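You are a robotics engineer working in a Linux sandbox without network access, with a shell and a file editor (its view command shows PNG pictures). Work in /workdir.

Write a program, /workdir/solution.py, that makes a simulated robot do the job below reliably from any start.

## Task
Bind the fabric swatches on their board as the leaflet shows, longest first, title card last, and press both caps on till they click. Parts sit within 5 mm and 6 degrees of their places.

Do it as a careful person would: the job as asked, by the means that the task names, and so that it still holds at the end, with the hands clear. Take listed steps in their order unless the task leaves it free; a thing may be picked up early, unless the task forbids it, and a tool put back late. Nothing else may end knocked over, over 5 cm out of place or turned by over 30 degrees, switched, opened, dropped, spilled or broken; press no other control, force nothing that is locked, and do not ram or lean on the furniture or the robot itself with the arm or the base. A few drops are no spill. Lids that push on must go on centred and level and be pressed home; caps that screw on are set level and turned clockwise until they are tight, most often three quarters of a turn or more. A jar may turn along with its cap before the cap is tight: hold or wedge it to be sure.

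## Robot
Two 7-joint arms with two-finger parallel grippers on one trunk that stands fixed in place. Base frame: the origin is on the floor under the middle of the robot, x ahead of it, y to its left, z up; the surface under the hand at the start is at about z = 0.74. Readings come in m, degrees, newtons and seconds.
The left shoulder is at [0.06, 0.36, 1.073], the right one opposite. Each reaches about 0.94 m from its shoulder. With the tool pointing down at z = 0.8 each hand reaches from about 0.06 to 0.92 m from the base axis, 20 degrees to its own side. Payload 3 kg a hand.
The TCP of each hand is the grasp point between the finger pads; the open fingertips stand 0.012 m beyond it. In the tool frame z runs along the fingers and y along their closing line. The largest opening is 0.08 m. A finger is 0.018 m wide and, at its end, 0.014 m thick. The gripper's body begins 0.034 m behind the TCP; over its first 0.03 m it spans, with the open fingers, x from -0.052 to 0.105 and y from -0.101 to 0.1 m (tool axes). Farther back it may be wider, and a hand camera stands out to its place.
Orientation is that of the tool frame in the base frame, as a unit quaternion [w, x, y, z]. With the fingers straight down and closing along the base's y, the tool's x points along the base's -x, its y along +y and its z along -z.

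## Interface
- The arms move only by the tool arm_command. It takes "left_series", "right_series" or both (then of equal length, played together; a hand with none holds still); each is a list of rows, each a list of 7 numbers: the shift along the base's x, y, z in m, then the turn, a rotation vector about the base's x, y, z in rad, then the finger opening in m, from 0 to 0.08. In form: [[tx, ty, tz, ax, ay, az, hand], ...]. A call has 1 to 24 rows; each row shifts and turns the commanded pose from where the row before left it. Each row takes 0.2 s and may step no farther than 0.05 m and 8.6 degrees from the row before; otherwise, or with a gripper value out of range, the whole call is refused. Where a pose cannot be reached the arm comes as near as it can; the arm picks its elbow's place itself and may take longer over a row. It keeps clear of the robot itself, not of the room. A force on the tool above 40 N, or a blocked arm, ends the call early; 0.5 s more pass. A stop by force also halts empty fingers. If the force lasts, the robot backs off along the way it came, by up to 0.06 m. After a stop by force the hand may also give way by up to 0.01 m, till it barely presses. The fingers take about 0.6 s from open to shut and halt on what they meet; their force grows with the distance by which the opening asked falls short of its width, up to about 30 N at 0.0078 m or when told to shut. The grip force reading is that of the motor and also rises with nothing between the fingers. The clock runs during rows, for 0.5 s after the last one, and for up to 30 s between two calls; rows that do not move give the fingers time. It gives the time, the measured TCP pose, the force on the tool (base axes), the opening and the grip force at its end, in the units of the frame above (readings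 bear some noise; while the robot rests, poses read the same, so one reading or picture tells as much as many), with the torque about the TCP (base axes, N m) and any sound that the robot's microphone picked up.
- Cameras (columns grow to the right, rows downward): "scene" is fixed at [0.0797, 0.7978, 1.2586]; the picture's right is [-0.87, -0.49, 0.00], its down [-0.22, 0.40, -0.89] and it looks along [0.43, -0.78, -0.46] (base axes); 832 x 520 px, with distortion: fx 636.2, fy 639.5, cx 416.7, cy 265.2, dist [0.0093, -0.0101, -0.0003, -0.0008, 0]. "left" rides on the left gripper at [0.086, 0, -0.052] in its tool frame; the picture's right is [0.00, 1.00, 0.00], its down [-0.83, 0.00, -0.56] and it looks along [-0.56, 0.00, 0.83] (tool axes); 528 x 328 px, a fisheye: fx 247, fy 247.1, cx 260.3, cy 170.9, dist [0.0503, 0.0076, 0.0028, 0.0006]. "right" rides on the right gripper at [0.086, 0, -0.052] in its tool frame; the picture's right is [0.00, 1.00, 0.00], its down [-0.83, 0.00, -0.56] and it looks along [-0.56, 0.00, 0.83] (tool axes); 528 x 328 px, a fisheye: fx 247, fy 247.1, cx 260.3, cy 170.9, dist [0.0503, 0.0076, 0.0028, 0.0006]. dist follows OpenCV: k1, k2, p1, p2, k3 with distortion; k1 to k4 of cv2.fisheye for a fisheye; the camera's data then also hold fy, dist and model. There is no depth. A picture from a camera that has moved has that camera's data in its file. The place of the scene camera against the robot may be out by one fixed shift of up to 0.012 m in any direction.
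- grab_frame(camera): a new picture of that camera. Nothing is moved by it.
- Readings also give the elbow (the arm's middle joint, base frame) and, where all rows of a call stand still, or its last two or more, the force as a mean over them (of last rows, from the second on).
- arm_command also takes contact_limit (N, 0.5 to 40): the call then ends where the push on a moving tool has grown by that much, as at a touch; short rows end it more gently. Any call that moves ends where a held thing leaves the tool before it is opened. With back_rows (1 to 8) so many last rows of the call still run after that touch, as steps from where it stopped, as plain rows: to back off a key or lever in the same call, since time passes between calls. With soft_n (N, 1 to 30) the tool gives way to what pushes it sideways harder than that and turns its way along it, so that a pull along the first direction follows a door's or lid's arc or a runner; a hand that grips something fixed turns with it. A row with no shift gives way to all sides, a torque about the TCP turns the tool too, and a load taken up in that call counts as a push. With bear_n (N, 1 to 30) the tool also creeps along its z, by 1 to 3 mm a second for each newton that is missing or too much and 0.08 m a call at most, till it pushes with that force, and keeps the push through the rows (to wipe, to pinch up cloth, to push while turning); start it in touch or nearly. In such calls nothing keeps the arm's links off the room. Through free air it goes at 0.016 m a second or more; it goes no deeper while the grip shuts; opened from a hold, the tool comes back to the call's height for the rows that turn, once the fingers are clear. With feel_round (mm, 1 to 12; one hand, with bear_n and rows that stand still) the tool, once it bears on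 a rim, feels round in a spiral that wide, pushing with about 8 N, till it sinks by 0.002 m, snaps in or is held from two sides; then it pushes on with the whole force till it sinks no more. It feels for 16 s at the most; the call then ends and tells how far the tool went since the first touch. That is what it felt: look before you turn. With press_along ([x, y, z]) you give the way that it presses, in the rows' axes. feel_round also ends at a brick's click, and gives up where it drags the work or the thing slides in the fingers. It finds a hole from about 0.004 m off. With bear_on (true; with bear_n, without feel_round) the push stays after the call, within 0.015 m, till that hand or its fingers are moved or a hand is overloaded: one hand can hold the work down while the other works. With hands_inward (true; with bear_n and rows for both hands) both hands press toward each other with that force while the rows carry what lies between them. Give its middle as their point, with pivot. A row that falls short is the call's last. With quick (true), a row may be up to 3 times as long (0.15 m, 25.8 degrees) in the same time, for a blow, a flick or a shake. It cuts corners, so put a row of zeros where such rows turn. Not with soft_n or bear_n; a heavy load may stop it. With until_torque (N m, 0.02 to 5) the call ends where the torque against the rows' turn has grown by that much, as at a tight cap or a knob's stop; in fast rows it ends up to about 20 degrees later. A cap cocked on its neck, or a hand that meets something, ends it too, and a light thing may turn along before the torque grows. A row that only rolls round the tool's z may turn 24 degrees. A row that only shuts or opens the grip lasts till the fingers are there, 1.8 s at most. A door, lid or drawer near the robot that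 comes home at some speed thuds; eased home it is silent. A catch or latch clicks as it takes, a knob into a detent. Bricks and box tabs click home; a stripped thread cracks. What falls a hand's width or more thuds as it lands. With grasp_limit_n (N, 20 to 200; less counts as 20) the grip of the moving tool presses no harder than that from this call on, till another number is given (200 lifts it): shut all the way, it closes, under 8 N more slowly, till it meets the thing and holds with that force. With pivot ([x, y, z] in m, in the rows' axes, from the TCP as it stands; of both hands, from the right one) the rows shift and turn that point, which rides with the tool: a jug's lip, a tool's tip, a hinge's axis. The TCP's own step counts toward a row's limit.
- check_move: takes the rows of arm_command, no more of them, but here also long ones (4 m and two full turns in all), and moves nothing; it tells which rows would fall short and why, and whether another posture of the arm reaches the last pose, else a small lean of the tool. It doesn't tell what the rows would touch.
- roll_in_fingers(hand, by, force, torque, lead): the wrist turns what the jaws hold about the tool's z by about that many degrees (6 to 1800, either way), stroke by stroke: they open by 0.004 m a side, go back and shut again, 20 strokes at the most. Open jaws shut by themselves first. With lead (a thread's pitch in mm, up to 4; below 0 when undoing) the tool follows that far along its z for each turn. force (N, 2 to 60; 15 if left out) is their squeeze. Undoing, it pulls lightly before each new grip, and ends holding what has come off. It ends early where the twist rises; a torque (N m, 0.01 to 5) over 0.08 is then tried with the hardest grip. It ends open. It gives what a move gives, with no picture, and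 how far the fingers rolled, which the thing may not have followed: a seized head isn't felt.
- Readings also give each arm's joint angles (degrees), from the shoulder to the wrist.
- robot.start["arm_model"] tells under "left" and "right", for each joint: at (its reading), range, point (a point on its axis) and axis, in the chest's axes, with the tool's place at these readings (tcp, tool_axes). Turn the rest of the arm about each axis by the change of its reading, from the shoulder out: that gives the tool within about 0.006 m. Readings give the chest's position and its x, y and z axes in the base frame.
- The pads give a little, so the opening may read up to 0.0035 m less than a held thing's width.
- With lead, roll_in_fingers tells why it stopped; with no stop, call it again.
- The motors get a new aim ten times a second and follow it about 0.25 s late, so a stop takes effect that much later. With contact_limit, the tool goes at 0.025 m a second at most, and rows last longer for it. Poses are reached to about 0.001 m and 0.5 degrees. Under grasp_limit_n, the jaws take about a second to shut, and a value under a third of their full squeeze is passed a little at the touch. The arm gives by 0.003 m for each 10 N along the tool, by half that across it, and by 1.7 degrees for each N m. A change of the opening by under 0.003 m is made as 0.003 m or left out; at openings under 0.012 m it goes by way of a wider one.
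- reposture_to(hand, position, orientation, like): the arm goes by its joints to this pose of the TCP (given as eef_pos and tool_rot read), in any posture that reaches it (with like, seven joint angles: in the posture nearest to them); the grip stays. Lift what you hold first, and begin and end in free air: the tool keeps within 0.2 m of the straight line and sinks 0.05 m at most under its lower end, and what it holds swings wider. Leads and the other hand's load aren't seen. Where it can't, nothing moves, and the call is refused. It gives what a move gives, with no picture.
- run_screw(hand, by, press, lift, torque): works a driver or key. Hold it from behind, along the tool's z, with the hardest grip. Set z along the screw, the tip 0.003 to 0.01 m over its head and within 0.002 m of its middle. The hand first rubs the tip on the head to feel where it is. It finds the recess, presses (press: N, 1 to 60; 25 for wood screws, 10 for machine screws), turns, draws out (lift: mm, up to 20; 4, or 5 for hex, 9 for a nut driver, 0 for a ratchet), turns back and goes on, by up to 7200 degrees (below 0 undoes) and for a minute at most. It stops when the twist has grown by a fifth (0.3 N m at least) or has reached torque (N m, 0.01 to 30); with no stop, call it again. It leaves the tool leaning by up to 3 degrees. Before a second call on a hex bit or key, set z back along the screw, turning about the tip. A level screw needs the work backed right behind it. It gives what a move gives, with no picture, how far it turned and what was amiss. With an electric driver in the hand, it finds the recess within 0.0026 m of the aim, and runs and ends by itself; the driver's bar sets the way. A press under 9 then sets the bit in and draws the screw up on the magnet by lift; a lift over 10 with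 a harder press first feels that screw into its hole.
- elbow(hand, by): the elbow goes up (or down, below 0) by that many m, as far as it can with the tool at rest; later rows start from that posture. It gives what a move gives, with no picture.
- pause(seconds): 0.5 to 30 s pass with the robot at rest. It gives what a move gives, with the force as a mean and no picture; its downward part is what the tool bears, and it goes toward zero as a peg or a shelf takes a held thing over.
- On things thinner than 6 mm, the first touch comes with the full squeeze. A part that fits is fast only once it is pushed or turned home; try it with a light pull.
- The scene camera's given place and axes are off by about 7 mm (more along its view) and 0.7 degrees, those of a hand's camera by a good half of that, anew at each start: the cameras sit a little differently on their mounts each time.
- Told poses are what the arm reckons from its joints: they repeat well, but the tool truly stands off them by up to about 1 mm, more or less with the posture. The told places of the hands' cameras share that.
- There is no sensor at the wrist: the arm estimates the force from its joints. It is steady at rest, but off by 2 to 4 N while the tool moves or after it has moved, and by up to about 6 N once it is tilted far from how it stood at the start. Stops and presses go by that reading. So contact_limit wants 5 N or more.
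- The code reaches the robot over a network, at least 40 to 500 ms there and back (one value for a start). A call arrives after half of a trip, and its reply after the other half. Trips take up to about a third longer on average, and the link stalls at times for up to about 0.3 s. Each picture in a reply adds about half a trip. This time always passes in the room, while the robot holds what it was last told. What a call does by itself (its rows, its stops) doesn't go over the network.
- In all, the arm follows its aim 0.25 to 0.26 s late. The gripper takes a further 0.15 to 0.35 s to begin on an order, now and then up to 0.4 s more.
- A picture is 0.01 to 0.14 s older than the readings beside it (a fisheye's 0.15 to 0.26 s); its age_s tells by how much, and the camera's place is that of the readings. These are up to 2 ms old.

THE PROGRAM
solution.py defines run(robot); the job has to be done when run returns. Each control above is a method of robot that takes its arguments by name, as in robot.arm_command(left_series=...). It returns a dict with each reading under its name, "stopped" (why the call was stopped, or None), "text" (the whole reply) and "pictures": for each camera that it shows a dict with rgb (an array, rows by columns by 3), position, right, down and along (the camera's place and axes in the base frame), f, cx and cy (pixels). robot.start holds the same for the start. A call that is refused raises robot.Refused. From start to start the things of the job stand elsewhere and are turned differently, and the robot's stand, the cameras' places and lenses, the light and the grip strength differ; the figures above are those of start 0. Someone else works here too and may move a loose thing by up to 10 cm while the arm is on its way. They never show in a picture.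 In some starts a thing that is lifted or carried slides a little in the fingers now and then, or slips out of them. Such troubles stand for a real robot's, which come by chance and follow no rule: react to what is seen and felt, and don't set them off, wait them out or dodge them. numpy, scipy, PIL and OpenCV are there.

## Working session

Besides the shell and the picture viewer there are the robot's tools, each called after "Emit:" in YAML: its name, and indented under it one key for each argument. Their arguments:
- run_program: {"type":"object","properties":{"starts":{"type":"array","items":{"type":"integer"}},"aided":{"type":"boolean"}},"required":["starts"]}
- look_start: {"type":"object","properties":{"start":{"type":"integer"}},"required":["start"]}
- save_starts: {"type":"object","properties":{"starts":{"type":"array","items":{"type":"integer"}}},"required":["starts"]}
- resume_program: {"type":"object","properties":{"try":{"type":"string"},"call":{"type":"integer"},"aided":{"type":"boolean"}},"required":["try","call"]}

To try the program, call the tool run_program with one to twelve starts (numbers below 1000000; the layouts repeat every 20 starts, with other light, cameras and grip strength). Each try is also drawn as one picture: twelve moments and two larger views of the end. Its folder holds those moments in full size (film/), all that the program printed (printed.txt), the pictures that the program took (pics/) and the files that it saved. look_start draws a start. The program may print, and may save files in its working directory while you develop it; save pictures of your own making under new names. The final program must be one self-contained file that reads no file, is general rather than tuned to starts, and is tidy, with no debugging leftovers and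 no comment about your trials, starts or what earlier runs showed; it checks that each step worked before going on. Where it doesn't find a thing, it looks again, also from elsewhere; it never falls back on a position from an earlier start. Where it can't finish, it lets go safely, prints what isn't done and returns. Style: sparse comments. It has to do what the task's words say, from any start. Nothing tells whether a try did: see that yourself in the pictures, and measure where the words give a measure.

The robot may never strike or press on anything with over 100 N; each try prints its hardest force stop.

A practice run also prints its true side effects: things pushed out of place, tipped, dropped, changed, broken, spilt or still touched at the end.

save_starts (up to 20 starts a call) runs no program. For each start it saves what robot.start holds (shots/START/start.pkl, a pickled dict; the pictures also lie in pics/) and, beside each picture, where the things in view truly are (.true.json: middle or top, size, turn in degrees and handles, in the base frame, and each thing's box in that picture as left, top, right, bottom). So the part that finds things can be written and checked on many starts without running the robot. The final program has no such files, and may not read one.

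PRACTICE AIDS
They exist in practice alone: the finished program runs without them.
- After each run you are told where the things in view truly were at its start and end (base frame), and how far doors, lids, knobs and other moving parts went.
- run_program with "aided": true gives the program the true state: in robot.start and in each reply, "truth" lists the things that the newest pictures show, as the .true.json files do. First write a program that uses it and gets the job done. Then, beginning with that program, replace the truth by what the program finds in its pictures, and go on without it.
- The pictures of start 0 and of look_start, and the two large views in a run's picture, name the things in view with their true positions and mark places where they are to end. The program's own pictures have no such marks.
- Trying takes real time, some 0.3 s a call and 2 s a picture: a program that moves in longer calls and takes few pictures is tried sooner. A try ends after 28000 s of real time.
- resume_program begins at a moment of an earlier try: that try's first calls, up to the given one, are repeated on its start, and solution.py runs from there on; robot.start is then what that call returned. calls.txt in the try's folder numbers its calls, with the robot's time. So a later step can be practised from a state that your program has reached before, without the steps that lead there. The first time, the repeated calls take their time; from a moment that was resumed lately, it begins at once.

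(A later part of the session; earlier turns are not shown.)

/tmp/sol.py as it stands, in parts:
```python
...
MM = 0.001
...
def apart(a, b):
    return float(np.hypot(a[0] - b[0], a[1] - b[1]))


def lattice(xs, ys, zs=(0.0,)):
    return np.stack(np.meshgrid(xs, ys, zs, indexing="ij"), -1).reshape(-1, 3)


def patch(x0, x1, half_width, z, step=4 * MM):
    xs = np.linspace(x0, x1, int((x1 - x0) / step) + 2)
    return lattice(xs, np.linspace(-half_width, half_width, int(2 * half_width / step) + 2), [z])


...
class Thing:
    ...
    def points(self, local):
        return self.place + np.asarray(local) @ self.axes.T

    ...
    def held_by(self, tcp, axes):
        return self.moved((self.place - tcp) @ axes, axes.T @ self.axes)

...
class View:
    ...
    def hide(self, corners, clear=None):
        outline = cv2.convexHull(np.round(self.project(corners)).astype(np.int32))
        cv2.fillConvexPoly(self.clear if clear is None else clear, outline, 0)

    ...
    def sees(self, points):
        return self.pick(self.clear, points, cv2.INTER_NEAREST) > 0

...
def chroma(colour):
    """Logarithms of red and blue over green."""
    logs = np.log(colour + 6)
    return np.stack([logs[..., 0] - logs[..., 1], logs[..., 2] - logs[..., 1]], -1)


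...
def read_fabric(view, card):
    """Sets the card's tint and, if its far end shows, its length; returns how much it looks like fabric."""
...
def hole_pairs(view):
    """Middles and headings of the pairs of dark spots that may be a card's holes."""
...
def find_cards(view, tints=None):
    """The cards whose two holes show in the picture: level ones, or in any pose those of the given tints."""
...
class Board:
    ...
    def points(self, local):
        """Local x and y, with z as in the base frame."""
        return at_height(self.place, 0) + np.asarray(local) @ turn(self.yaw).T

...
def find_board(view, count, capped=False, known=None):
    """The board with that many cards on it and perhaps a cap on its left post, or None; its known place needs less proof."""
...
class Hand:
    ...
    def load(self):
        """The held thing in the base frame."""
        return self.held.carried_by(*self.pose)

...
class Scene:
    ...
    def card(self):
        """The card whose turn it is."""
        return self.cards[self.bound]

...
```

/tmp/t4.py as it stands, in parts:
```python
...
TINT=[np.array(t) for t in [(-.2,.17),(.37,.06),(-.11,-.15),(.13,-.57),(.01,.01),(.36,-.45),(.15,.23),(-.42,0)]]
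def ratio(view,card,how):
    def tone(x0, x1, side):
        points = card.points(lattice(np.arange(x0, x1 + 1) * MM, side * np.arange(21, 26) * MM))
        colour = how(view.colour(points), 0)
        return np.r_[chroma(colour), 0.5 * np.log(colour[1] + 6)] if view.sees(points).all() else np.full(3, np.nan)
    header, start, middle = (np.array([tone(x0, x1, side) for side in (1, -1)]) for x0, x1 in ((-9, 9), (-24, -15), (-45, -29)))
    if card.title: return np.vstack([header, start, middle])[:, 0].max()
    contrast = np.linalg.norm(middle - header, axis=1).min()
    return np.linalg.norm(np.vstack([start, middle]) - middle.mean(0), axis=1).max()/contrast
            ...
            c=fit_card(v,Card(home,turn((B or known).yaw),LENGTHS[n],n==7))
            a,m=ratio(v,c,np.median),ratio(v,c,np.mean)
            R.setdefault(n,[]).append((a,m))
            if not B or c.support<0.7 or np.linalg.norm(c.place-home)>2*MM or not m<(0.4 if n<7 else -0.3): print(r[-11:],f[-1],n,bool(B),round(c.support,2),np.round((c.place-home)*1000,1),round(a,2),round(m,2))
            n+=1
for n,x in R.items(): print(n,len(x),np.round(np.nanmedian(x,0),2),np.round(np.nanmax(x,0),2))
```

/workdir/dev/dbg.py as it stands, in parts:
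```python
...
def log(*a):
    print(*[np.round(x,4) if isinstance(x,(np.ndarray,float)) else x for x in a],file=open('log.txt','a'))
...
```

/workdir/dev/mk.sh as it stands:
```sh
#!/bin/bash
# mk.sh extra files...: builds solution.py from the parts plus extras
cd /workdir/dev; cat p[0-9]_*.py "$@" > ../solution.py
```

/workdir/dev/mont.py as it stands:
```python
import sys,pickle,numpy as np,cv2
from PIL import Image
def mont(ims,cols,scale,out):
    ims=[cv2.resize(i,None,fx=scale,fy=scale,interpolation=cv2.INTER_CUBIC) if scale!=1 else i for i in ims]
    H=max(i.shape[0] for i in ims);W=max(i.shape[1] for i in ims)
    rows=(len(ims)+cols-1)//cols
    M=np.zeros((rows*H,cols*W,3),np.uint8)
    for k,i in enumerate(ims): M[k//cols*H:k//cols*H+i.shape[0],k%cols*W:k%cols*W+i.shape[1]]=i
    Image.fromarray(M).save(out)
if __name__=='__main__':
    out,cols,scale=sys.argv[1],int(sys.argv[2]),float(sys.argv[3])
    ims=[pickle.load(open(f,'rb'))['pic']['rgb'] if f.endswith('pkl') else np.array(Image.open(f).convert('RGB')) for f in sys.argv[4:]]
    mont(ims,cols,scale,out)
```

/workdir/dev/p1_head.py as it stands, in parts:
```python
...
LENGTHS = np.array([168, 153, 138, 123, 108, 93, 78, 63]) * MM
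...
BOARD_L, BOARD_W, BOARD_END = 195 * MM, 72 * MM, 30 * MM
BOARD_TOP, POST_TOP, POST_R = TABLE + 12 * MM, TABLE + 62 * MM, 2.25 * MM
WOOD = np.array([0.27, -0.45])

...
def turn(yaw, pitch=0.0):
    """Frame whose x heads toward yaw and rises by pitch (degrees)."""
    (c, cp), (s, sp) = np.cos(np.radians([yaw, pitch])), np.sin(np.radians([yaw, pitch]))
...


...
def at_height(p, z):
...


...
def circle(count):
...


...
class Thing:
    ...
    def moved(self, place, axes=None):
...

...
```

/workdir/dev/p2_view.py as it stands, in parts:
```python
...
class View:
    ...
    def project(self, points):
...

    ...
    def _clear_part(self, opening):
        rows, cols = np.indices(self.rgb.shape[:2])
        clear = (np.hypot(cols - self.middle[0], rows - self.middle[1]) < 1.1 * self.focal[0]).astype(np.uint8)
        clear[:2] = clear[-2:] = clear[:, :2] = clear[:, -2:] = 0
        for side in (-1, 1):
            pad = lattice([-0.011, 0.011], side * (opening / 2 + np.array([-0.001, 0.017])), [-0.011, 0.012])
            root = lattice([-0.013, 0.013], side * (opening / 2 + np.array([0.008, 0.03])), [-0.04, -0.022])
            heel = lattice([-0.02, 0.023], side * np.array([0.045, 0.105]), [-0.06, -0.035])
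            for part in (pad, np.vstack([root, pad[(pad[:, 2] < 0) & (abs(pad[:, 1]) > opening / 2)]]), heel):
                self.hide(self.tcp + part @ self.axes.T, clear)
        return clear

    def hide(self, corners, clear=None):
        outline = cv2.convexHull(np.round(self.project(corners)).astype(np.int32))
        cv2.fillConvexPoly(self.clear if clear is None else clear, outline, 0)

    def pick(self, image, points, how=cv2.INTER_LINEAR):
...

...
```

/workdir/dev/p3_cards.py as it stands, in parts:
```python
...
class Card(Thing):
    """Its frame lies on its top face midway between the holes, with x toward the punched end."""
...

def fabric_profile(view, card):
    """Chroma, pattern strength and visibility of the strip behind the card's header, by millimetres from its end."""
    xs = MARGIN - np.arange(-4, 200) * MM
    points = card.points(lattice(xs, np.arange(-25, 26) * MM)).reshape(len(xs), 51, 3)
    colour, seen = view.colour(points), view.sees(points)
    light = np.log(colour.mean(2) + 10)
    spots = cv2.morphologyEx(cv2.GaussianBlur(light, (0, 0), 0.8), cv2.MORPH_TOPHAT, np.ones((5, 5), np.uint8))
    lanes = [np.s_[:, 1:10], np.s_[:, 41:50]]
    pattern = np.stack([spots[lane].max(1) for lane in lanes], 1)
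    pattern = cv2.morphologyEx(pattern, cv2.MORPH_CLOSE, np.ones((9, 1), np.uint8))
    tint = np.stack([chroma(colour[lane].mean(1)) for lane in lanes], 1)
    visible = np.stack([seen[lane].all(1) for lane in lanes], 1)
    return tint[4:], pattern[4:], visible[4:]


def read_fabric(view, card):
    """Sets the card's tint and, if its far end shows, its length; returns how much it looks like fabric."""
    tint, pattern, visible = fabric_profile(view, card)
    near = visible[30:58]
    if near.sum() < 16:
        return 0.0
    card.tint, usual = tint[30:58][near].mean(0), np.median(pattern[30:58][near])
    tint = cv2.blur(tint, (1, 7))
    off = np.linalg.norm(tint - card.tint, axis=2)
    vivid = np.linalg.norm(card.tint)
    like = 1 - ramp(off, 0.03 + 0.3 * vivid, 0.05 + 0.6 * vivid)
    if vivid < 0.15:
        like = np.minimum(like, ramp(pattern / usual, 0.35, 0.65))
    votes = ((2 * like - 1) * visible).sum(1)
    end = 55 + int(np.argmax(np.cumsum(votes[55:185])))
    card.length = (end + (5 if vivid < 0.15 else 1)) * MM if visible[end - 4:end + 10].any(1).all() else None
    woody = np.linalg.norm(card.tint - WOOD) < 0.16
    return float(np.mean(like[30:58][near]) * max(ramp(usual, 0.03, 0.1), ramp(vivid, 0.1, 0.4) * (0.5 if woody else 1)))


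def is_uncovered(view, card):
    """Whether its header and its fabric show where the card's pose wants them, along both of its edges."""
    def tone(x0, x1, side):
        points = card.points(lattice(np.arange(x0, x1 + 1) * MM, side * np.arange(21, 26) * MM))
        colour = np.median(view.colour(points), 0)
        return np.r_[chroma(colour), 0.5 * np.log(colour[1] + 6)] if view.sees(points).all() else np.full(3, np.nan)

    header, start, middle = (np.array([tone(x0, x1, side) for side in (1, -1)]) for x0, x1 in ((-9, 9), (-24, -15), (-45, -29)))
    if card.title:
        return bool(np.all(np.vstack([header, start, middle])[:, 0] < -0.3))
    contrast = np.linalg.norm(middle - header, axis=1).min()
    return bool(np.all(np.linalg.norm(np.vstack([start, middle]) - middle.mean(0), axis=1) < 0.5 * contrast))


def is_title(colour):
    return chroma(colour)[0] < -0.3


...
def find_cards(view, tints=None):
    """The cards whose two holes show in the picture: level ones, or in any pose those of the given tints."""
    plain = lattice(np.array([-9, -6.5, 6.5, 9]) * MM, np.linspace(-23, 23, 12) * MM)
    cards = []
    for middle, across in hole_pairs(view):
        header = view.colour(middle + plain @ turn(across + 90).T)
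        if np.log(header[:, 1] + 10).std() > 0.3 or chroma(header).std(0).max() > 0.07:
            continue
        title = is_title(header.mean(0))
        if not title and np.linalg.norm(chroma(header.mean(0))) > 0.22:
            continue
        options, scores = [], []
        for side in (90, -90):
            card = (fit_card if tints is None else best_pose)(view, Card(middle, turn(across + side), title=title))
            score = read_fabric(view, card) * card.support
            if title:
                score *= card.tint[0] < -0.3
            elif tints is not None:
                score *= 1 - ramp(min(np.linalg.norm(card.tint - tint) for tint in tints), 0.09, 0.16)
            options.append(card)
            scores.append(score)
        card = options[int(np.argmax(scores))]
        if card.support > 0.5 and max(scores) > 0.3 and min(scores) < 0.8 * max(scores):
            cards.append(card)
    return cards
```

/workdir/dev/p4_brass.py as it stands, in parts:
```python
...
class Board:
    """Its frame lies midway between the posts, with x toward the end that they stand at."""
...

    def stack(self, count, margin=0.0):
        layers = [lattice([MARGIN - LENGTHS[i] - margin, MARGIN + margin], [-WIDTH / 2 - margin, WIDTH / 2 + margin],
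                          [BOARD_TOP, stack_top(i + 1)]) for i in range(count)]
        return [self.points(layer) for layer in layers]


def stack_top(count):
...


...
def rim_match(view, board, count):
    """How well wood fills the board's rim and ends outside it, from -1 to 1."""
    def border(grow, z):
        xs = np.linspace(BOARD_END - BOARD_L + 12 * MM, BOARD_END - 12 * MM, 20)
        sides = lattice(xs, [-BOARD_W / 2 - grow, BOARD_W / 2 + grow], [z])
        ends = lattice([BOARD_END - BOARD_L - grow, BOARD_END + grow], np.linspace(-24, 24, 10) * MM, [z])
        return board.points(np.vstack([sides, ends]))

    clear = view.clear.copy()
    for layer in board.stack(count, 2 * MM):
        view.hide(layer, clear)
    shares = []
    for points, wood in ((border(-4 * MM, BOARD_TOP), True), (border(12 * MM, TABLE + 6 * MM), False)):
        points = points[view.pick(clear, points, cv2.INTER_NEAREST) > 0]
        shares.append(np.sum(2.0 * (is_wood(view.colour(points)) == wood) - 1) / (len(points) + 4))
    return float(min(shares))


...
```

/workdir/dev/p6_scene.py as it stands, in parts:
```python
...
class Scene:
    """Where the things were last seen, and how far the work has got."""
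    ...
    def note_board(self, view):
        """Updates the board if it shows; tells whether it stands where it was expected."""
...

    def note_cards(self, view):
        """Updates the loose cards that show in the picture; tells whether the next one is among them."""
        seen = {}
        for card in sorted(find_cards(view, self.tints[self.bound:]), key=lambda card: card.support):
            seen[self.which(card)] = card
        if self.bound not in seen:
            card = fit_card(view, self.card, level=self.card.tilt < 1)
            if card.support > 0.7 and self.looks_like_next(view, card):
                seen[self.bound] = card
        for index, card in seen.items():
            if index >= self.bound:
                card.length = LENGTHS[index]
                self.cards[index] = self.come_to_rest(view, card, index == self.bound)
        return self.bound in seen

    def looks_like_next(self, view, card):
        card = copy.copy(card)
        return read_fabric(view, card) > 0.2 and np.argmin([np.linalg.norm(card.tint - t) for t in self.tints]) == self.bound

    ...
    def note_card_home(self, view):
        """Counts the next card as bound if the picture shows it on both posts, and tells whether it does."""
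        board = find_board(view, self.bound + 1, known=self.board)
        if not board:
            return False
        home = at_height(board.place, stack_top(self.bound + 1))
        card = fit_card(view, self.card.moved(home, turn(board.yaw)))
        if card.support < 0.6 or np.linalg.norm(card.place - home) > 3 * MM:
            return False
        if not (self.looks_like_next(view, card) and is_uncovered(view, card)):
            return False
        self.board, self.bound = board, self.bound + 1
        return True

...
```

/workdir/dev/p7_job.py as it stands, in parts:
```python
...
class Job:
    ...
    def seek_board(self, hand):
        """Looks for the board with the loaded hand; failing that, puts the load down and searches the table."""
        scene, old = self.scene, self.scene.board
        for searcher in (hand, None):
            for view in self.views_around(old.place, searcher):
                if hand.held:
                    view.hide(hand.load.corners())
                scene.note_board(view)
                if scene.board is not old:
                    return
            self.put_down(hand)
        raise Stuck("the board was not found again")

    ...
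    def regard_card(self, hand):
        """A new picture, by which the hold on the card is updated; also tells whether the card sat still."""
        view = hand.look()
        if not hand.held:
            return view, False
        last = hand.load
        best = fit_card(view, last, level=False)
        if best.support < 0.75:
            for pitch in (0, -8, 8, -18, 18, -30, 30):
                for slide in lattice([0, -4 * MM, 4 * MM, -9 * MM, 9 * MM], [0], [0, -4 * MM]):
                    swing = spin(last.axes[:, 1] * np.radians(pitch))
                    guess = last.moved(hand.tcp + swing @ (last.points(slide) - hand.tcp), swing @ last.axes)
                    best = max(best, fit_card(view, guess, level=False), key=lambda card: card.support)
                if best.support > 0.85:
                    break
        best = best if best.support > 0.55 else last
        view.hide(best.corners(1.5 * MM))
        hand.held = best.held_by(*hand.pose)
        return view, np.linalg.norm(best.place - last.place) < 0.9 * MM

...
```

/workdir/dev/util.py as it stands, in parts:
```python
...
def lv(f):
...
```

```bash
cd /workdir; python - <<'E'
s=open('/tmp/t4.py').read()
i=s.index('def ratio'); j=s.index('R={}')
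s=s[:i]+'''def ratio(view,card,how):
    def tone(x0, x1):
        colour = view.colour(card.points(lattice(np.arange(x0, x1 + 1) * MM, np.arange(-25, 26) * MM)))
        return np.log(colour+6).reshape(x1-x0+1,-1,3).mean(0)
    if card.title: return -chroma(np.median(view.colour(card.points(patch(4*MM,10*MM,0.024,0))),0))[0]
    return np.median(np.linalg.norm(tone(-11,-8)-tone(-20,-15),axis=1))
'''+s[j:]
s=s.replace("a,m=ratio(v,c,np.median),ratio(v,c,np.mean)","a=ratio(v,c,0); sc=read_fabric(v,c); m=np.linalg.norm(c.tint-TINT[n]); other=[np.round((o.place-home)*1000).tolist() for o in find_cards(v,[TINT[n]]) if apart(o.place,home)<0.07]")
s=s.replace("append((a,m))","append((a,m,sc))").replace("or not m<(0.4 if n<7 else -0.3)","or a<0.2 or m>0.09 or other or 'v027' in f[-1]").replace("round(m,2))","round(m,2),round(sc,2),other)").replace("np.round(np.nanmax(x,0),2))","np.round(np.nanmin(x,0),2),np.round(np.nanmax(x,0),2))")
open('/tmp/t4.py','w').write(s)
E
python /tmp/t4.py
```

```text
/015_start0   look v044.pkl 3 True 0.89 [ 0.4 -0.5  0.8] 0.47 0.01 1.0 [[0.0, -0.0, 0.0]]
/015_start0   look v051.pkl 4 True 0.85 [-0.2 -0.1  0.5] 0.46 0.01 1.0 [[-0.0, -0.0, 0.0]]
/015_start0   look v058.pkl 5 True 0.86 [-0.2  0.3  0.9] 0.79 0.01 1.0 [[-0.0, 0.0, 1.0]]
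/015_start0   look v072.pkl 7 True 0.8 [-0.6 -0.3  0.5] 0.59 0.15 0.97 [[-1.0, -0.0, 0.0]]
/015_start2   look v057.pkl 5 True 0.77 [0.1 0.4 0.3] 0.98 0.06 1.0 [[0.0, 0.0, 0.0]]
/015_start2   look v071.pkl 7 True 0.81 [ 0.1 -0.5 -0.4] 0.57 0.14 0.96 []
/015_start3   look v052.pkl 4 True 0.88 [-0.3  0.1 -0.1] 0.6 0.01 1.0 [[-0.0, 0.0, -0.0]]
/015_start3   look v073.pkl 7 True 0.82 [ 0.4  0.7 -0. ] 0.59 0.16 0.97 [[0.0, 1.0, -0.0]]
/015_start4   look v105.pkl 7 True 0.91 [0.3 0.2 0.3] 0.58 0.16 0.96 [[0.0, 0.0, 0.0]]
/015_start5   look v057.pkl 5 True 0.85 [-0.   0.4  0.6] 0.93 0.06 1.0 [[-0.0, 0.0, 0.0]]
/015_start5   look v071.pkl 7 True 0.7 [0.2 0.  0.5] 0.58 0.13 0.95 []
/015_start6   look v058.pkl 5 True 0.88 [-0.2  0.5 -0. ] 1.25 0.05 1.0 [[-0.0, 0.0, -0.0]]
/015_start6   look v072.pkl 7 True 0.79 [ 0.2 -0.5  0.1] 0.6 0.16 0.96 []
/015_start7   look v043.pkl 3 True 0.9 [ 0.2  0.6 -0. ] 0.6 0.07 1.0 [[0.0, 1.0, -0.0]]
/015_start7   look v076.pkl 7 True 0.93 [ 0.2  0.5 -0.2] 0.6 0.12 0.97 []
/015_start8   look v074.pkl 7 True 0.89 [ 0.6 -0.5 -0. ] 0.6 0.11 0.95 []
/016_start1   look v071.pkl 7 True 0.89 [ 0.2 -0.4  0.7] 0.6 0.12 0.96 [[0.0, -0.0, 1.0]]
016_start10   look v065.pkl 4 True 0.87 [0.5 0.4 0.2] 0.58 0.01 1.0 [[1.0, 0.0, 0.0]]
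016_start10   look v079.pkl 6 True 0.89 [ 0.  -0.4  0.3] 0.39 0.02 1.0 [[-0.0, -0.0, 0.0]]
016_start10   look v091.pkl 7 True 0.84 [-0.  0.  0.] 0.59 0.1 0.94 []
016_start11   look v075.pkl 7 True 0.73 [ 0.8  0.2 -0.2] 0.66 0.11 0.95 []
016_start12   look v022.pkl 0 True 0.9 [-0.4  0.4  0.3] 0.5 0.17 0.09 []
016_start13   look v050.pkl 4 True 0.89 [0.6 0.3 0. ] 0.58 0.01 1.0 [[1.0, 0.0, -0.0]]
016_start13   look v071.pkl 7 True 0.85 [ 0.2 -0.2 -0.4] 0.55 0.13 0.96 [[0.0, -0.0, -0.0]]
016_start14   look v057.pkl 5 True 0.7 [-0.1  0.4  1. ] 1.01 0.03 1.0 [[-0.0, 0.0, 1.0]]
016_start14   look v071.pkl 7 True 0.87 [-0.3  0.3  0.1] 0.59 0.1 0.94 []
016_start16   look v057.pkl 5 True 0.91 [0.8 0.3 0.4] 0.9 0.06 1.0 [[1.0, 0.0, 0.0]]
016_start16   look v064.pkl 6 True 0.71 [ 0.3  0.5 -0.2] 0.59 0.02 1.0 [[0.0, 0.0, -0.0]]
016_start16   look v071.pkl 7 True 0.87 [ 0.8  0.3 -0.3] 0.59 0.13 0.96 []
016_start17   look v071.pkl 7 True 0.83 [-0.1 -0.7 -0.1] 0.61 0.14 0.96 []
016_start18   look v043.pkl 3 True 0.63 [2.4 0.5 1.4] 0.43 0.05 1.0 []
016_start18   look v071.pkl 7 True 0.89 [ 1.  -0.2  0.2] 0.61 0.13 0.96 [[1.0, -0.0, 0.0]]
016_start19   look v050.pkl 4 True 0.86 [ 0.3 -0.2  0.1] 0.61 0.0 1.0 [[0.0, -0.0, 0.0]]
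016_start19   look v064.pkl 6 True 0.84 [0.  0.4 0.5] 0.32 0.01 1.0 [[-0.0, 0.0, 0.0]]
016_start19   look v071.pkl 7 True 0.87 [ 0.6  0.3 -0.3] 0.58 0.15 0.97 []
/016_start9   look v050.pkl 4 True 0.84 [-0.3 -0.6  1. ] 0.7 0.02 1.0 [[-0.0, -1.0, 1.0]]
/016_start9   look v077.pkl 7 True 0.85 [-0.3  0.3 -0.1] 0.6 0.11 0.95 []
/017_start1   look v027.pkl 1 True 0.71 [ 0.3  0.4 -1.6] 0.25 0.17 0.29 []
/017_start1   look v069.pkl 7 True 0.82 [-0.1 -0.5 -0.6] 0.59 0.11 0.95 [[-0.0, -0.0, -1.0]]
017_start12   look v027.pkl 0 True 0.89 [-0.4 -0.   0.3] 0.47 0.01 0.93 []
017_start12   look v110.pkl 7 True 0.86 [-0.5  0.5  0. ] 0.61 0.16 0.94 []
017_start15   look v076.pkl 7 True 0.85 [-0.8 -0.4  0.1] 0.63 0.18 0.97 [[-1.0, -0.0, 0.0]]
017_start16   look v071.pkl 7 True 0.87 [ 0.6  0.8 -0.1] 0.57 0.13 0.97 [[1.0, 1.0, -0.0]]
017_start19   look v088.pkl 7 True 0.86 [-0.   0.4 -0.5] 0.59 0.15 0.97 [[-0.0, 0.0, -1.0]]
/017_start9   look v051.pkl 4 True 0.89 [ 0.1 -0.2  0.5] 0.71 0.02 1.0 [[0.0, -0.0, 0.0]]
/017_start9   look v072.pkl 7 True 0.85 [ 0.2 -0.5 -0.5] 0.59 0.12 0.94 [[0.0, -1.0, -1.0]]
0 26 [0.56 0.01 1.  ] [0.45 0.   0.09] [0.69 0.17 1.  ]
1 26 [0.33 0.02 1.  ] [0.24 0.01 0.29] [0.57 0.17 1.  ]
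2 24 [0.36 0.01 1.  ] [0.21 0.   0.91] [0.61 0.04 1.  ]
3 24 [0.47 0.04 1.  ] [0.43 0.   0.99] [0.69 0.08 1.  ]
4 24 [0.59 0.01 1.  ] [0.27 0.   0.96] [0.82 0.02 1.  ]
5 24 [0.87 0.05 1.  ] [0.7  0.01 1.  ] [1.25 0.07 1.  ]
6 24 [0.42 0.02 1.  ] [0.28 0.01 1.  ] [0.79 0.03 1.  ]
7 24 [0.59 0.13 0.96] [0.55 0.1  0.94] [0.66 0.18 0.97]
```

```bash
cd /workdir; cat > /tmp/m1.py <<'E'
import sys; sys.path.insert(0,'/workdir/dev')
from util import *
fs=sys.argv[2:]
ims=[(255*(lv(f'/workdir/runs/{f}.pkl').rgb/255)**0.8).astype(np.uint8) for f in fs]
n=int(sys.argv[1]); mont(ims,n,{1:2,2:1.4,3:1}[n],'/tmp/m.png')
E
python /tmp/m1.py 2 017_start1/v027 016_start12/v022
```

```text
(no output)
```

View /tmp/m.png

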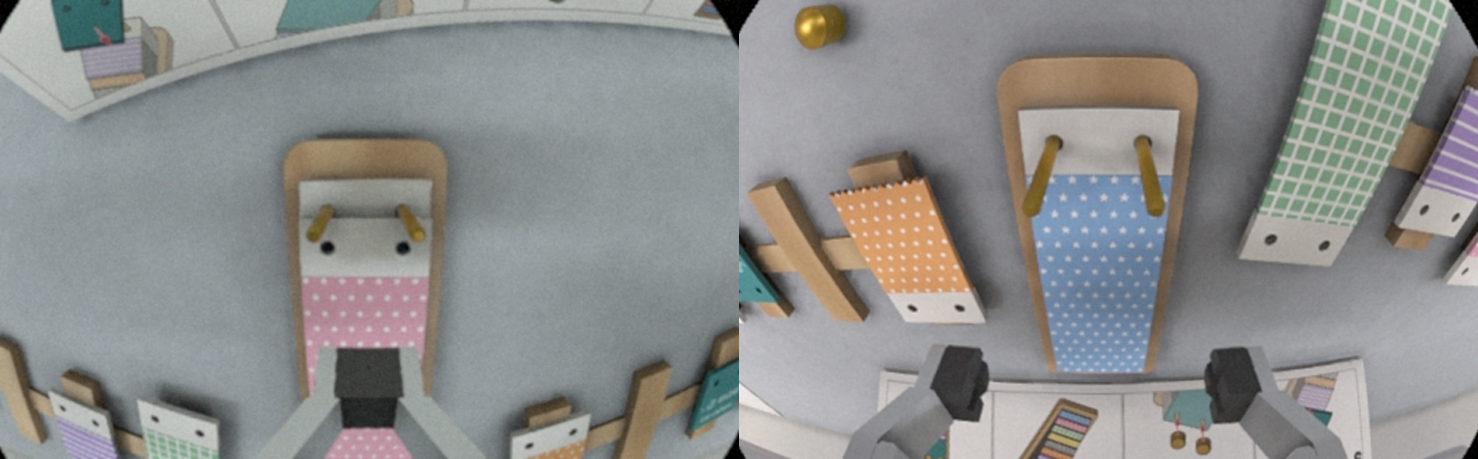

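```bash
cd /workdir/dev; python - <<'E'
def sub(f,a,b):
    s=open(f).read(); assert s.count(a)==1,(f,a,s.count(a)); open(f,'w').write(s.replace(a,b))
s=open('p3_cards.py').read()
i=s.index('def is_uncovered('); j=s.index('def is_title(')
s=s[:i]+'''def starts_in_place(view, card, tint):
    """Whether the card's colour begins where its pose wants it, and not a header's length farther back."""
    strips = [card.points(patch(x0 * MM, x1 * MM, 25 * MM, 0, MM)) for x0, x1 in ((5, 10), (-11, -6), (-22, -15))]
    front, header, fabric = (view.colour(points[view.sees(points)]) for points in strips)
    if min(len(front), len(header), len(fabric)) < 100:
        return False
    if card.title:
        return is_title(np.median(front, 0))
    if np.linalg.norm(tint) < VIVID:
        return np.median(fabric) < 0.9 * np.median(header)
    return np.linalg.norm(chroma(fabric.mean(0)) - tint) < 0.55 * np.linalg.norm(tint)


'''+s[j:]
s=s.replace('vivid < 0.15','vivid < VIVID')
open('p3_cards.py','w').write(s)
sub('p1_head.py','WOOD = np.array([0.27, -0.45])','WOOD, VIVID = np.array([0.27, -0.45]), 0.13')
sub('p3_cards.py','''        header = view.colour(middle + plain @ turn(across + 90).T)
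        if np.log''','''        points = middle + plain @ turn(across + 90).T
        shown = view.sees(points)
        if shown.mean() < 0.6:
            continue
        header = view.colour(points[shown])
        if np.log''')
sub('p4_brass.py','''    def stack(self, count, margin=0.0):''','''    def hide_posts(self, view, floor):
        for tip in self.tips:
            view.hide(np.vstack([at_height(tip, z) + (POST_R + MM) * circle(8) for z in (floor, POST_TOP + MM)]))

    def stack(self, count, margin=0.0):''')
sub('p6_scene.py','''        if not (self.looks_like_next(view, card) and is_uncovered(view, card)):
''','''        board.hide_posts(view, home[2])
        if not (self.looks_like_next(view, card, 0.6) and starts_in_place(view, card, self.tints[self.bound])):
''')
sub('p6_scene.py','''    def looks_like_next(self, view, card):
        card = copy.copy(card)
        return read_fabric(view, card) > 0.2 and''','''    def looks_like_next(self, view, card, least=0.2):
        card = copy.copy(card)
        return read_fabric(view, card) > least and''')
sub('p6_scene.py','''        seen = {}
        for card in sorted(find_cards''','''        self.board.hide_posts(view, stack_top(self.bound + 1))
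        seen = {}
        for card in sorted(find_cards''')
E
cat > /tmp/t4.py <<'E'
import sys,re; sys.path.insert(0,'/workdir/dev')
from util import *
TINT=[np.array(t) for t in [(-.2,.17),(.37,.06),(-.11,-.15),(.13,-.57),(.01,.01),(.36,-.45),(.15,.23),(-.42,0)]]
N=0
for r in sorted(glob.glob('/workdir/runs/01[567]_start*')):
    L=open(r+'/log.txt').read().split('\n'); n=0
    for i,l in enumerate(L):
        if 'HOME' in l and 'True' in l and n<8:
            f=[x for x in L[i-3:i] if 'look' in x]
            if not f: continue
            v=lv(r+'/'+f[-1].split()[1]); 
            b=[t for t in v.truth if t['name']=='swatch board'][0]
            y=b['yaw']+90; F=turn(y); mid=np.array(b['centre'])+F[:,0]*(BOARD_L/2-BOARD_END)
            sc=Scene(); sc.board=Board(mid+F[:,1]*0.016,mid-F[:,1]*0.016,MM); sc.tints=TINT; sc.bound=n
            sc.cards=[Card(np.zeros(3),turn(0),LENGTHS[k],k==7) for k in range(8)]
            ok=sc.note_card_home(v); N+=1
            home=at_height(sc.board.place,stack_top(n+1))
            c=Card(home,turn(sc.board.yaw),LENGTHS[n],n==7)
            fake=[starts_in_place(v,c.moved(c.points([d*MM,0,0])),TINT[n]) for d in (15.5,20)]
            if not ok or any(fake): 
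                print(r[-11:],f[-1],n,ok,fake,round(read_fabric(v,c),2),starts_in_place(v,c,TINT[n]), sc.note_cards(v), sc.card.place if sc.bound<8 else '')
            n+=1
print(N)
E
python /tmp/t4.py
```

```text
/015_start0   look v051.pkl 4 True [np.True_, np.False_] 1.0 True False [0. 0. 0.]
/015_start4   look v084.pkl 4 True [np.False_, np.True_] 1.0 True True [ 0.75626275 -0.03895118  0.756     ]
/015_start7   look v050.pkl 4 False [np.False_, np.False_] 1.0 False False [0. 0. 0.]
/015_start8   look v050.pkl 4 True [np.True_, np.True_] 1.0 True True [ 0.65782028 -0.031346    0.756     ]
016_start10   look v065.pkl 4 True [np.True_, np.False_] 1.0 True True [ 0.74154868 -0.13879454  0.756     ]
016_start11   look v054.pkl 4 True [np.False_, np.True_] 1.0 True True [ 0.76576908 -0.05918107  0.756     ]
016_start13   look v050.pkl 4 True [np.False_, np.True_] 1.0 True False [0. 0. 0.]
016_start14   look v050.pkl 4 True [np.False_, np.True_] 1.0 True True [ 0.70801064 -0.1168971   0.756     ]
016_start18   look v050.pkl 4 True [np.False_, np.True_] 1.0 True True [ 0.76964179 -0.16238474  0.756     ]
016_start19   look v050.pkl 4 True [np.True_, np.True_] 1.0 True True [ 0.74357395 -0.02261178  0.756     ]
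/017_start1   look v027.pkl 1 False [np.False_, np.False_] 0.3 False False [0. 0. 0.]
/017_start1   look v048.pkl 4 True [np.True_, np.True_] 1.0 True False [0. 0. 0.]
017_start12   look v072.pkl 4 True [np.True_, False] 1.0 True True [ 0.75735595 -0.0439833   0.756     ]
017_start15   look v055.pkl 4 True [np.True_, np.False_] 1.0 True True [ 0.62502385 -0.00408541  0.756     ]
017_start16   look v050.pkl 4 True [np.True_, np.True_] 1.0 True False [0. 0. 0.]
/017_start9   look v051.pkl 4 True [np.True_, np.True_] 1.0 True False [0. 0. 0.]
196
```

```bash
cd /workdir; python /tmp/m1.py 2 015_start7/v050 015_start8/v050 017_start1/v048 017_start9/v051; cat > /tmp/t5.py <<'E'
import sys,re; sys.path.insert(0,'/workdir/dev')
from util import *
v=lv('/workdir/runs/017_start1/v027.pkl')
B=find_board(v,1); print(B.place,B.yaw)
print([(np.round(m*1000),round(a)) for m,a in hole_pairs(v) if apart(m,B.place)<0.05])
B.hide_posts(v,stack_top(2))
print([(np.round(m*1000),round(a)) for m,a in hole_pairs(v) if apart(m,B.place)<0.05])
E
python /tmp/t5.py
```

```text
[ 7.44287669e-01 -4.54225737e-04  8.02000000e-01] 0.009214559170573011
[(array([727.,  -0., 756.]), 89), (array([737.,   1., 765.]), -63)]
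[]
```

View /tmp/m.png

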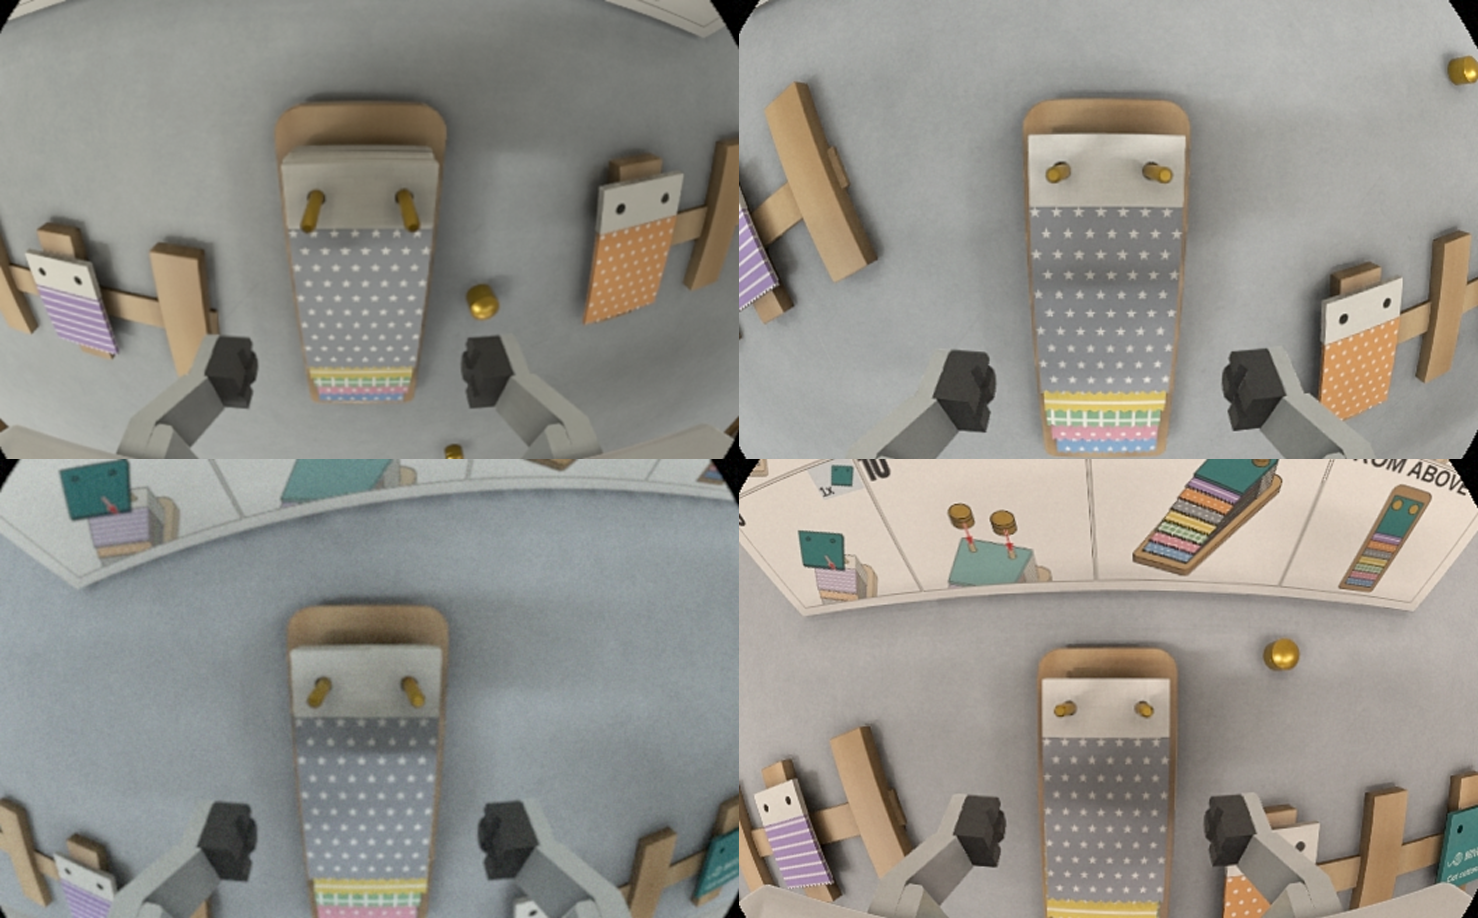

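```bash
cd /workdir/dev; python - <<'E'
def sub(f,a,b):
    s=open(f).read(); assert s.count(a)==1,(f,a,s.count(a)); open(f,'w').write(s.replace(a,b))
s=open('p3_cards.py').read()
i=s.index('def starts_in_place('); j=s.index('def is_title(')
s=s[:i]+'''def starts_in_place(view, card, tint):
    """Whether the card's colour or pattern begins where its pose wants it, and not a header's length farther back."""
    xs = np.arange(4, 11) if card.title else np.arange(-25, -14)
    points = card.points(lattice(xs * MM, np.arange(-25, 26) * MM)).reshape(len(xs), 51, 3)
    colour, shown = view.colour(points), view.sees(points)
    if shown.mean() < 0.5:
        return False
    if card.title:
        return is_title(np.median(colour[shown], 0))
    if np.linalg.norm(tint) < VIVID:
        return np.percentile(light_spots(colour)[shown], 90) > 0.06
    return np.linalg.norm(chroma(colour[shown].mean(0)) - tint) < 0.55 * np.linalg.norm(tint)


'''+s[j:]
open('p3_cards.py','w').write(s)
sub('p3_cards.py','''    light = np.log(colour.mean(2) + 10)
    spots = cv2.morphologyEx(cv2.GaussianBlur(light, (0, 0), 0.8), cv2.MORPH_TOPHAT, np.ones((5, 5), np.uint8))
    lanes = [np.s_[:, 1:10], np.s_[:, 41:50]]
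''','''    spots, lanes = light_spots(colour), [np.s_[:, 1:10], np.s_[:, 41:50]]
''')
sub('p3_cards.py','''def fabric_profile(''','''def light_spots(colour):
    light = cv2.GaussianBlur(np.log(colour.mean(2) + 10), (0, 0), 0.8)
    return cv2.morphologyEx(light, cv2.MORPH_TOPHAT, np.ones((5, 5), np.uint8))


def fabric_profile(''')
sub('p3_cards.py','''        points = middle + plain @ turn(across + 90).T
        shown = view.sees(points)
        if shown.mean() < 0.6:
            continue
        header = view.colour(points[shown])
        if np.log''','''        header = view.colour(middle + plain @ turn(across + 90).T)
        header = header[chroma(header)[:, 1] > -0.25]
        if len(header) < 0.65 * len(plain) or np.log''')
sub('p4_brass.py','''    def hide_posts(self, view, floor):
        for tip in self.tips:
            view.hide(np.vstack([at_height(tip, z) + (POST_R + MM) * circle(8) for z in (floor, POST_TOP + MM)]))
''','''    def posts(self, floor):
        return [np.vstack([at_height(tip, z) + (POST_R + MM) * circle(8) for z in (floor, POST_TOP + MM)]) for tip in self.tips]
''')
sub('p4_brass.py','''    clear = view.clear.copy()
    for layer in board.stack(count, 2 * MM):
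        view.hide(layer, clear)
    shares = []
''','''    view, shares = view.without(*board.stack(count, 2 * MM)), []
''')
sub('p4_brass.py','points[view.pick(clear, points, cv2.INTER_NEAREST) > 0]','points[view.sees(points)]')
sub('p6_scene.py','''        board.hide_posts(view, home[2])
''','''        view = view.without(*board.posts(home[2]))
''')
sub('p6_scene.py','''        self.board.hide_posts(view, stack_top(self.bound + 1))
''','')
sub('p2_view.py','''                self.hide(self.tcp + part @ self.axes.T, clear)
        return clear

    def hide(self, corners, clear=None):
        outline = cv2.convexHull(np.round(self.project(corners)).astype(np.int32))
        cv2.fillConvexPoly(self.clear if clear is None else clear, outline, 0)
''','''                self._blank(clear, self.tcp + part @ self.axes.T)
        return clear

    def _blank(self, clear, corners):
        cv2.fillConvexPoly(clear, cv2.convexHull(np.round(self.project(corners)).astype(np.int32)), 0)

    def without(self, *bodies):
        """The same picture, leaving out what the convex bodies with these corners hide."""
        twin = copy.copy(self)
        twin.clear = self.clear.copy()
        for corners in bodies:
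            self._blank(twin.clear, corners)
        return twin
''')
sub('p7_job.py','''                if hand.held:
                    view.hide(hand.load.corners())
                scene.note_board(view)
''','''                scene.note_board(view.without(hand.load.corners()) if hand.held else view)
''')
sub('p7_job.py','''        view.hide(best.corners(1.5 * MM))
        hand.held = best.held_by(*hand.pose)
        return view, np''','''        hand.held = best.held_by(*hand.pose)
        return view.without(best.corners(1.5 * MM)), np''')
E
grep -n "hide" p*.py dbg.py; python - <<'E'
s=open('/tmp/t4.py').read()
s=s.replace("            fake=[","            w=v.without(*sc.board.posts(home[2]))\n            if n==4:\n                o=[]\n                for d in (0,15.5,20):\n                    P=c.points(lattice((np.arange(-25,-14)+d)*MM,np.arange(-25,26)*MM)).reshape(11,51,3); o.append(np.percentile(light_spots(w.colour(P))[w.sees(P)],90))\n                print('grey',np.round(o,3))\n            fake=[").replace("starts_in_place(v,","starts_in_place(w,")
open('/tmp/t4.py','w').write(s)
E
python /tmp/t4.py
```

```text
p2_view.py:109:        """The same picture, leaving out what the convex bodies with these corners hide."""
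grey [0.141 0.038 0.159]
/015_start0   look v051.pkl 4 True [np.False_, np.True_] 1.0 True False [0. 0. 0.]
grey [0.147 0.035 0.051]
grey [0.172 0.018 0.112]
/015_start3   look v052.pkl 4 True [np.False_, np.True_] 1.0 True True [ 0.6674196  -0.12672769  0.756     ]
grey [0.129 0.011 0.123]
/015_start4   look v084.pkl 4 True [np.False_, np.True_] 1.0 True True [ 0.75626275 -0.03895118  0.756     ]
grey [0.133 0.02  0.168]
/015_start5   look v050.pkl 4 True [np.False_, np.True_] 1.0 True True [ 0.68257523 -0.10447644  0.756     ]
grey [0.185 0.014 0.195]
/015_start6   look v051.pkl 4 True [np.False_, np.True_] 1.0 True True [ 0.61797516 -0.13285564  0.756     ]
grey [0.162 0.037 0.046]
grey [0.135 0.016 0.183]
/015_start8   look v050.pkl 4 True [np.False_, np.True_] 1.0 True True [ 0.65782028 -0.031346    0.756     ]
grey [0.153 0.02  0.183]
/016_start1   look v050.pkl 4 True [np.False_, np.True_] 1.0 True False [0. 0. 0.]
grey [0.144 0.017 0.144]
016_start10   look v065.pkl 4 True [np.False_, np.True_] 1.0 True True [ 0.74154868 -0.13879454  0.756     ]
grey [0.128 0.019 0.132]
016_start11   look v054.pkl 4 True [np.False_, np.True_] 1.0 True True [ 0.76576908 -0.05918107  0.756     ]
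grey [0.126 0.016 0.156]
016_start13   look v050.pkl 4 True [np.False_, np.True_] 1.0 True False [0. 0. 0.]
grey [0.126 0.018 0.114]
016_start14   look v050.pkl 4 True [np.False_, np.True_] 1.0 True True [ 0.70801064 -0.1168971   0.756     ]
grey [0.175 0.017 0.181]
016_start16   look v050.pkl 4 True [np.False_, np.True_] 1.0 True False [0. 0. 0.]
grey [0.16  0.014 0.191]
016_start17   look v050.pkl 4 True [np.False_, np.True_] 1.0 True False [0. 0. 0.]
grey [0.146 0.021 0.138]
016_start18   look v050.pkl 4 True [np.False_, np.True_] 1.0 True True [ 0.76964179 -0.16238474  0.756     ]
grey [0.153 0.021 0.166]
016_start19   look v050.pkl 4 True [np.False_, np.True_] 1.0 True True [ 0.74357395 -0.02261178  0.756     ]
grey [0.192 0.02  0.083]
/016_start9   look v050.pkl 4 True [np.False_, np.True_] 1.0 True False [0. 0. 0.]
/017_start1   look v027.pkl 1 False [np.False_, np.False_] 0.22 False True [ 7.28885562e-01 -2.72484753e-04  7.62000000e-01]
grey [0.129 0.032 0.057]
grey [0.16  0.047 0.077]
017_start12   look v072.pkl 4 True [np.False_, np.True_] 1.0 True True [ 0.75735595 -0.0439833   0.756     ]
grey [0.115 0.07  0.067]
017_start15   look v055.pkl 4 True [np.True_, np.True_] 1.0 True True [ 0.62502385 -0.00408541  0.756     ]
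grey [0.149 0.027 0.067]
017_start16   look v050.pkl 4 True [np.False_, np.True_] 1.0 True False [0. 0. 0.]
grey [0.136 0.034 0.066]
017_start19   look v067.pkl 4 True [np.False_, np.True_] 1.0 True False [0. 0. 0.]
grey [0.166 0.014 0.1  ]
/017_start9   look v051.pkl 4 True [np.False_, np.True_] 1.0 True False [0. 0. 0.]
196
```

```bash
cd /workdir/dev; python - <<'E'
def sub(f,a,b):
    s=open(f).read(); assert s.count(a)==1,(f,a,s.count(a)); open(f,'w').write(s.replace(a,b))
sub('p3_cards.py','''        return np.percentile(light_spots(colour)[shown], 90) > 0.06
''','''        darkest, usual = np.percentile(colour[shown], (3, 50))
        return darkest > 0.55 * usual and np.percentile(light_spots(colour)[shown], 90) > 0.075
''')
s=open('/tmp/t4.py').read()
s=s.replace("print('grey',np.round(o,3))","P=c.points(lattice((np.arange(-25,-14))*MM,np.arange(-25,26)*MM)); q=np.percentile(w.colour(P)[w.sees(P)],(3,50)); print('%.2f'%(q[0]/q[1]),end=' ')").replace("if not ok or any(fake)","if not ok")
open('/tmp/t4.py','w').write(s)
E
python /tmp/t4.py; ./mk.sh dbg.py inject.py; python -c "import ast;ast.parse(open('/workdir/solution.py').read())"
```

```text
0.95 0.87 0.96 0.84 0.91 0.86 0.81 0.95 0.90 0.96 0.96 0.82 0.93 0.92 0.79 0.96 0.95 0.90 /017_start1   look v027.pkl 1 False [np.False_, np.False_] 0.22 False True [ 7.28885562e-01 -2.72484753e-04  7.62000000e-01]
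0.88 0.93 0.96 0.91 0.94 0.85 196
```

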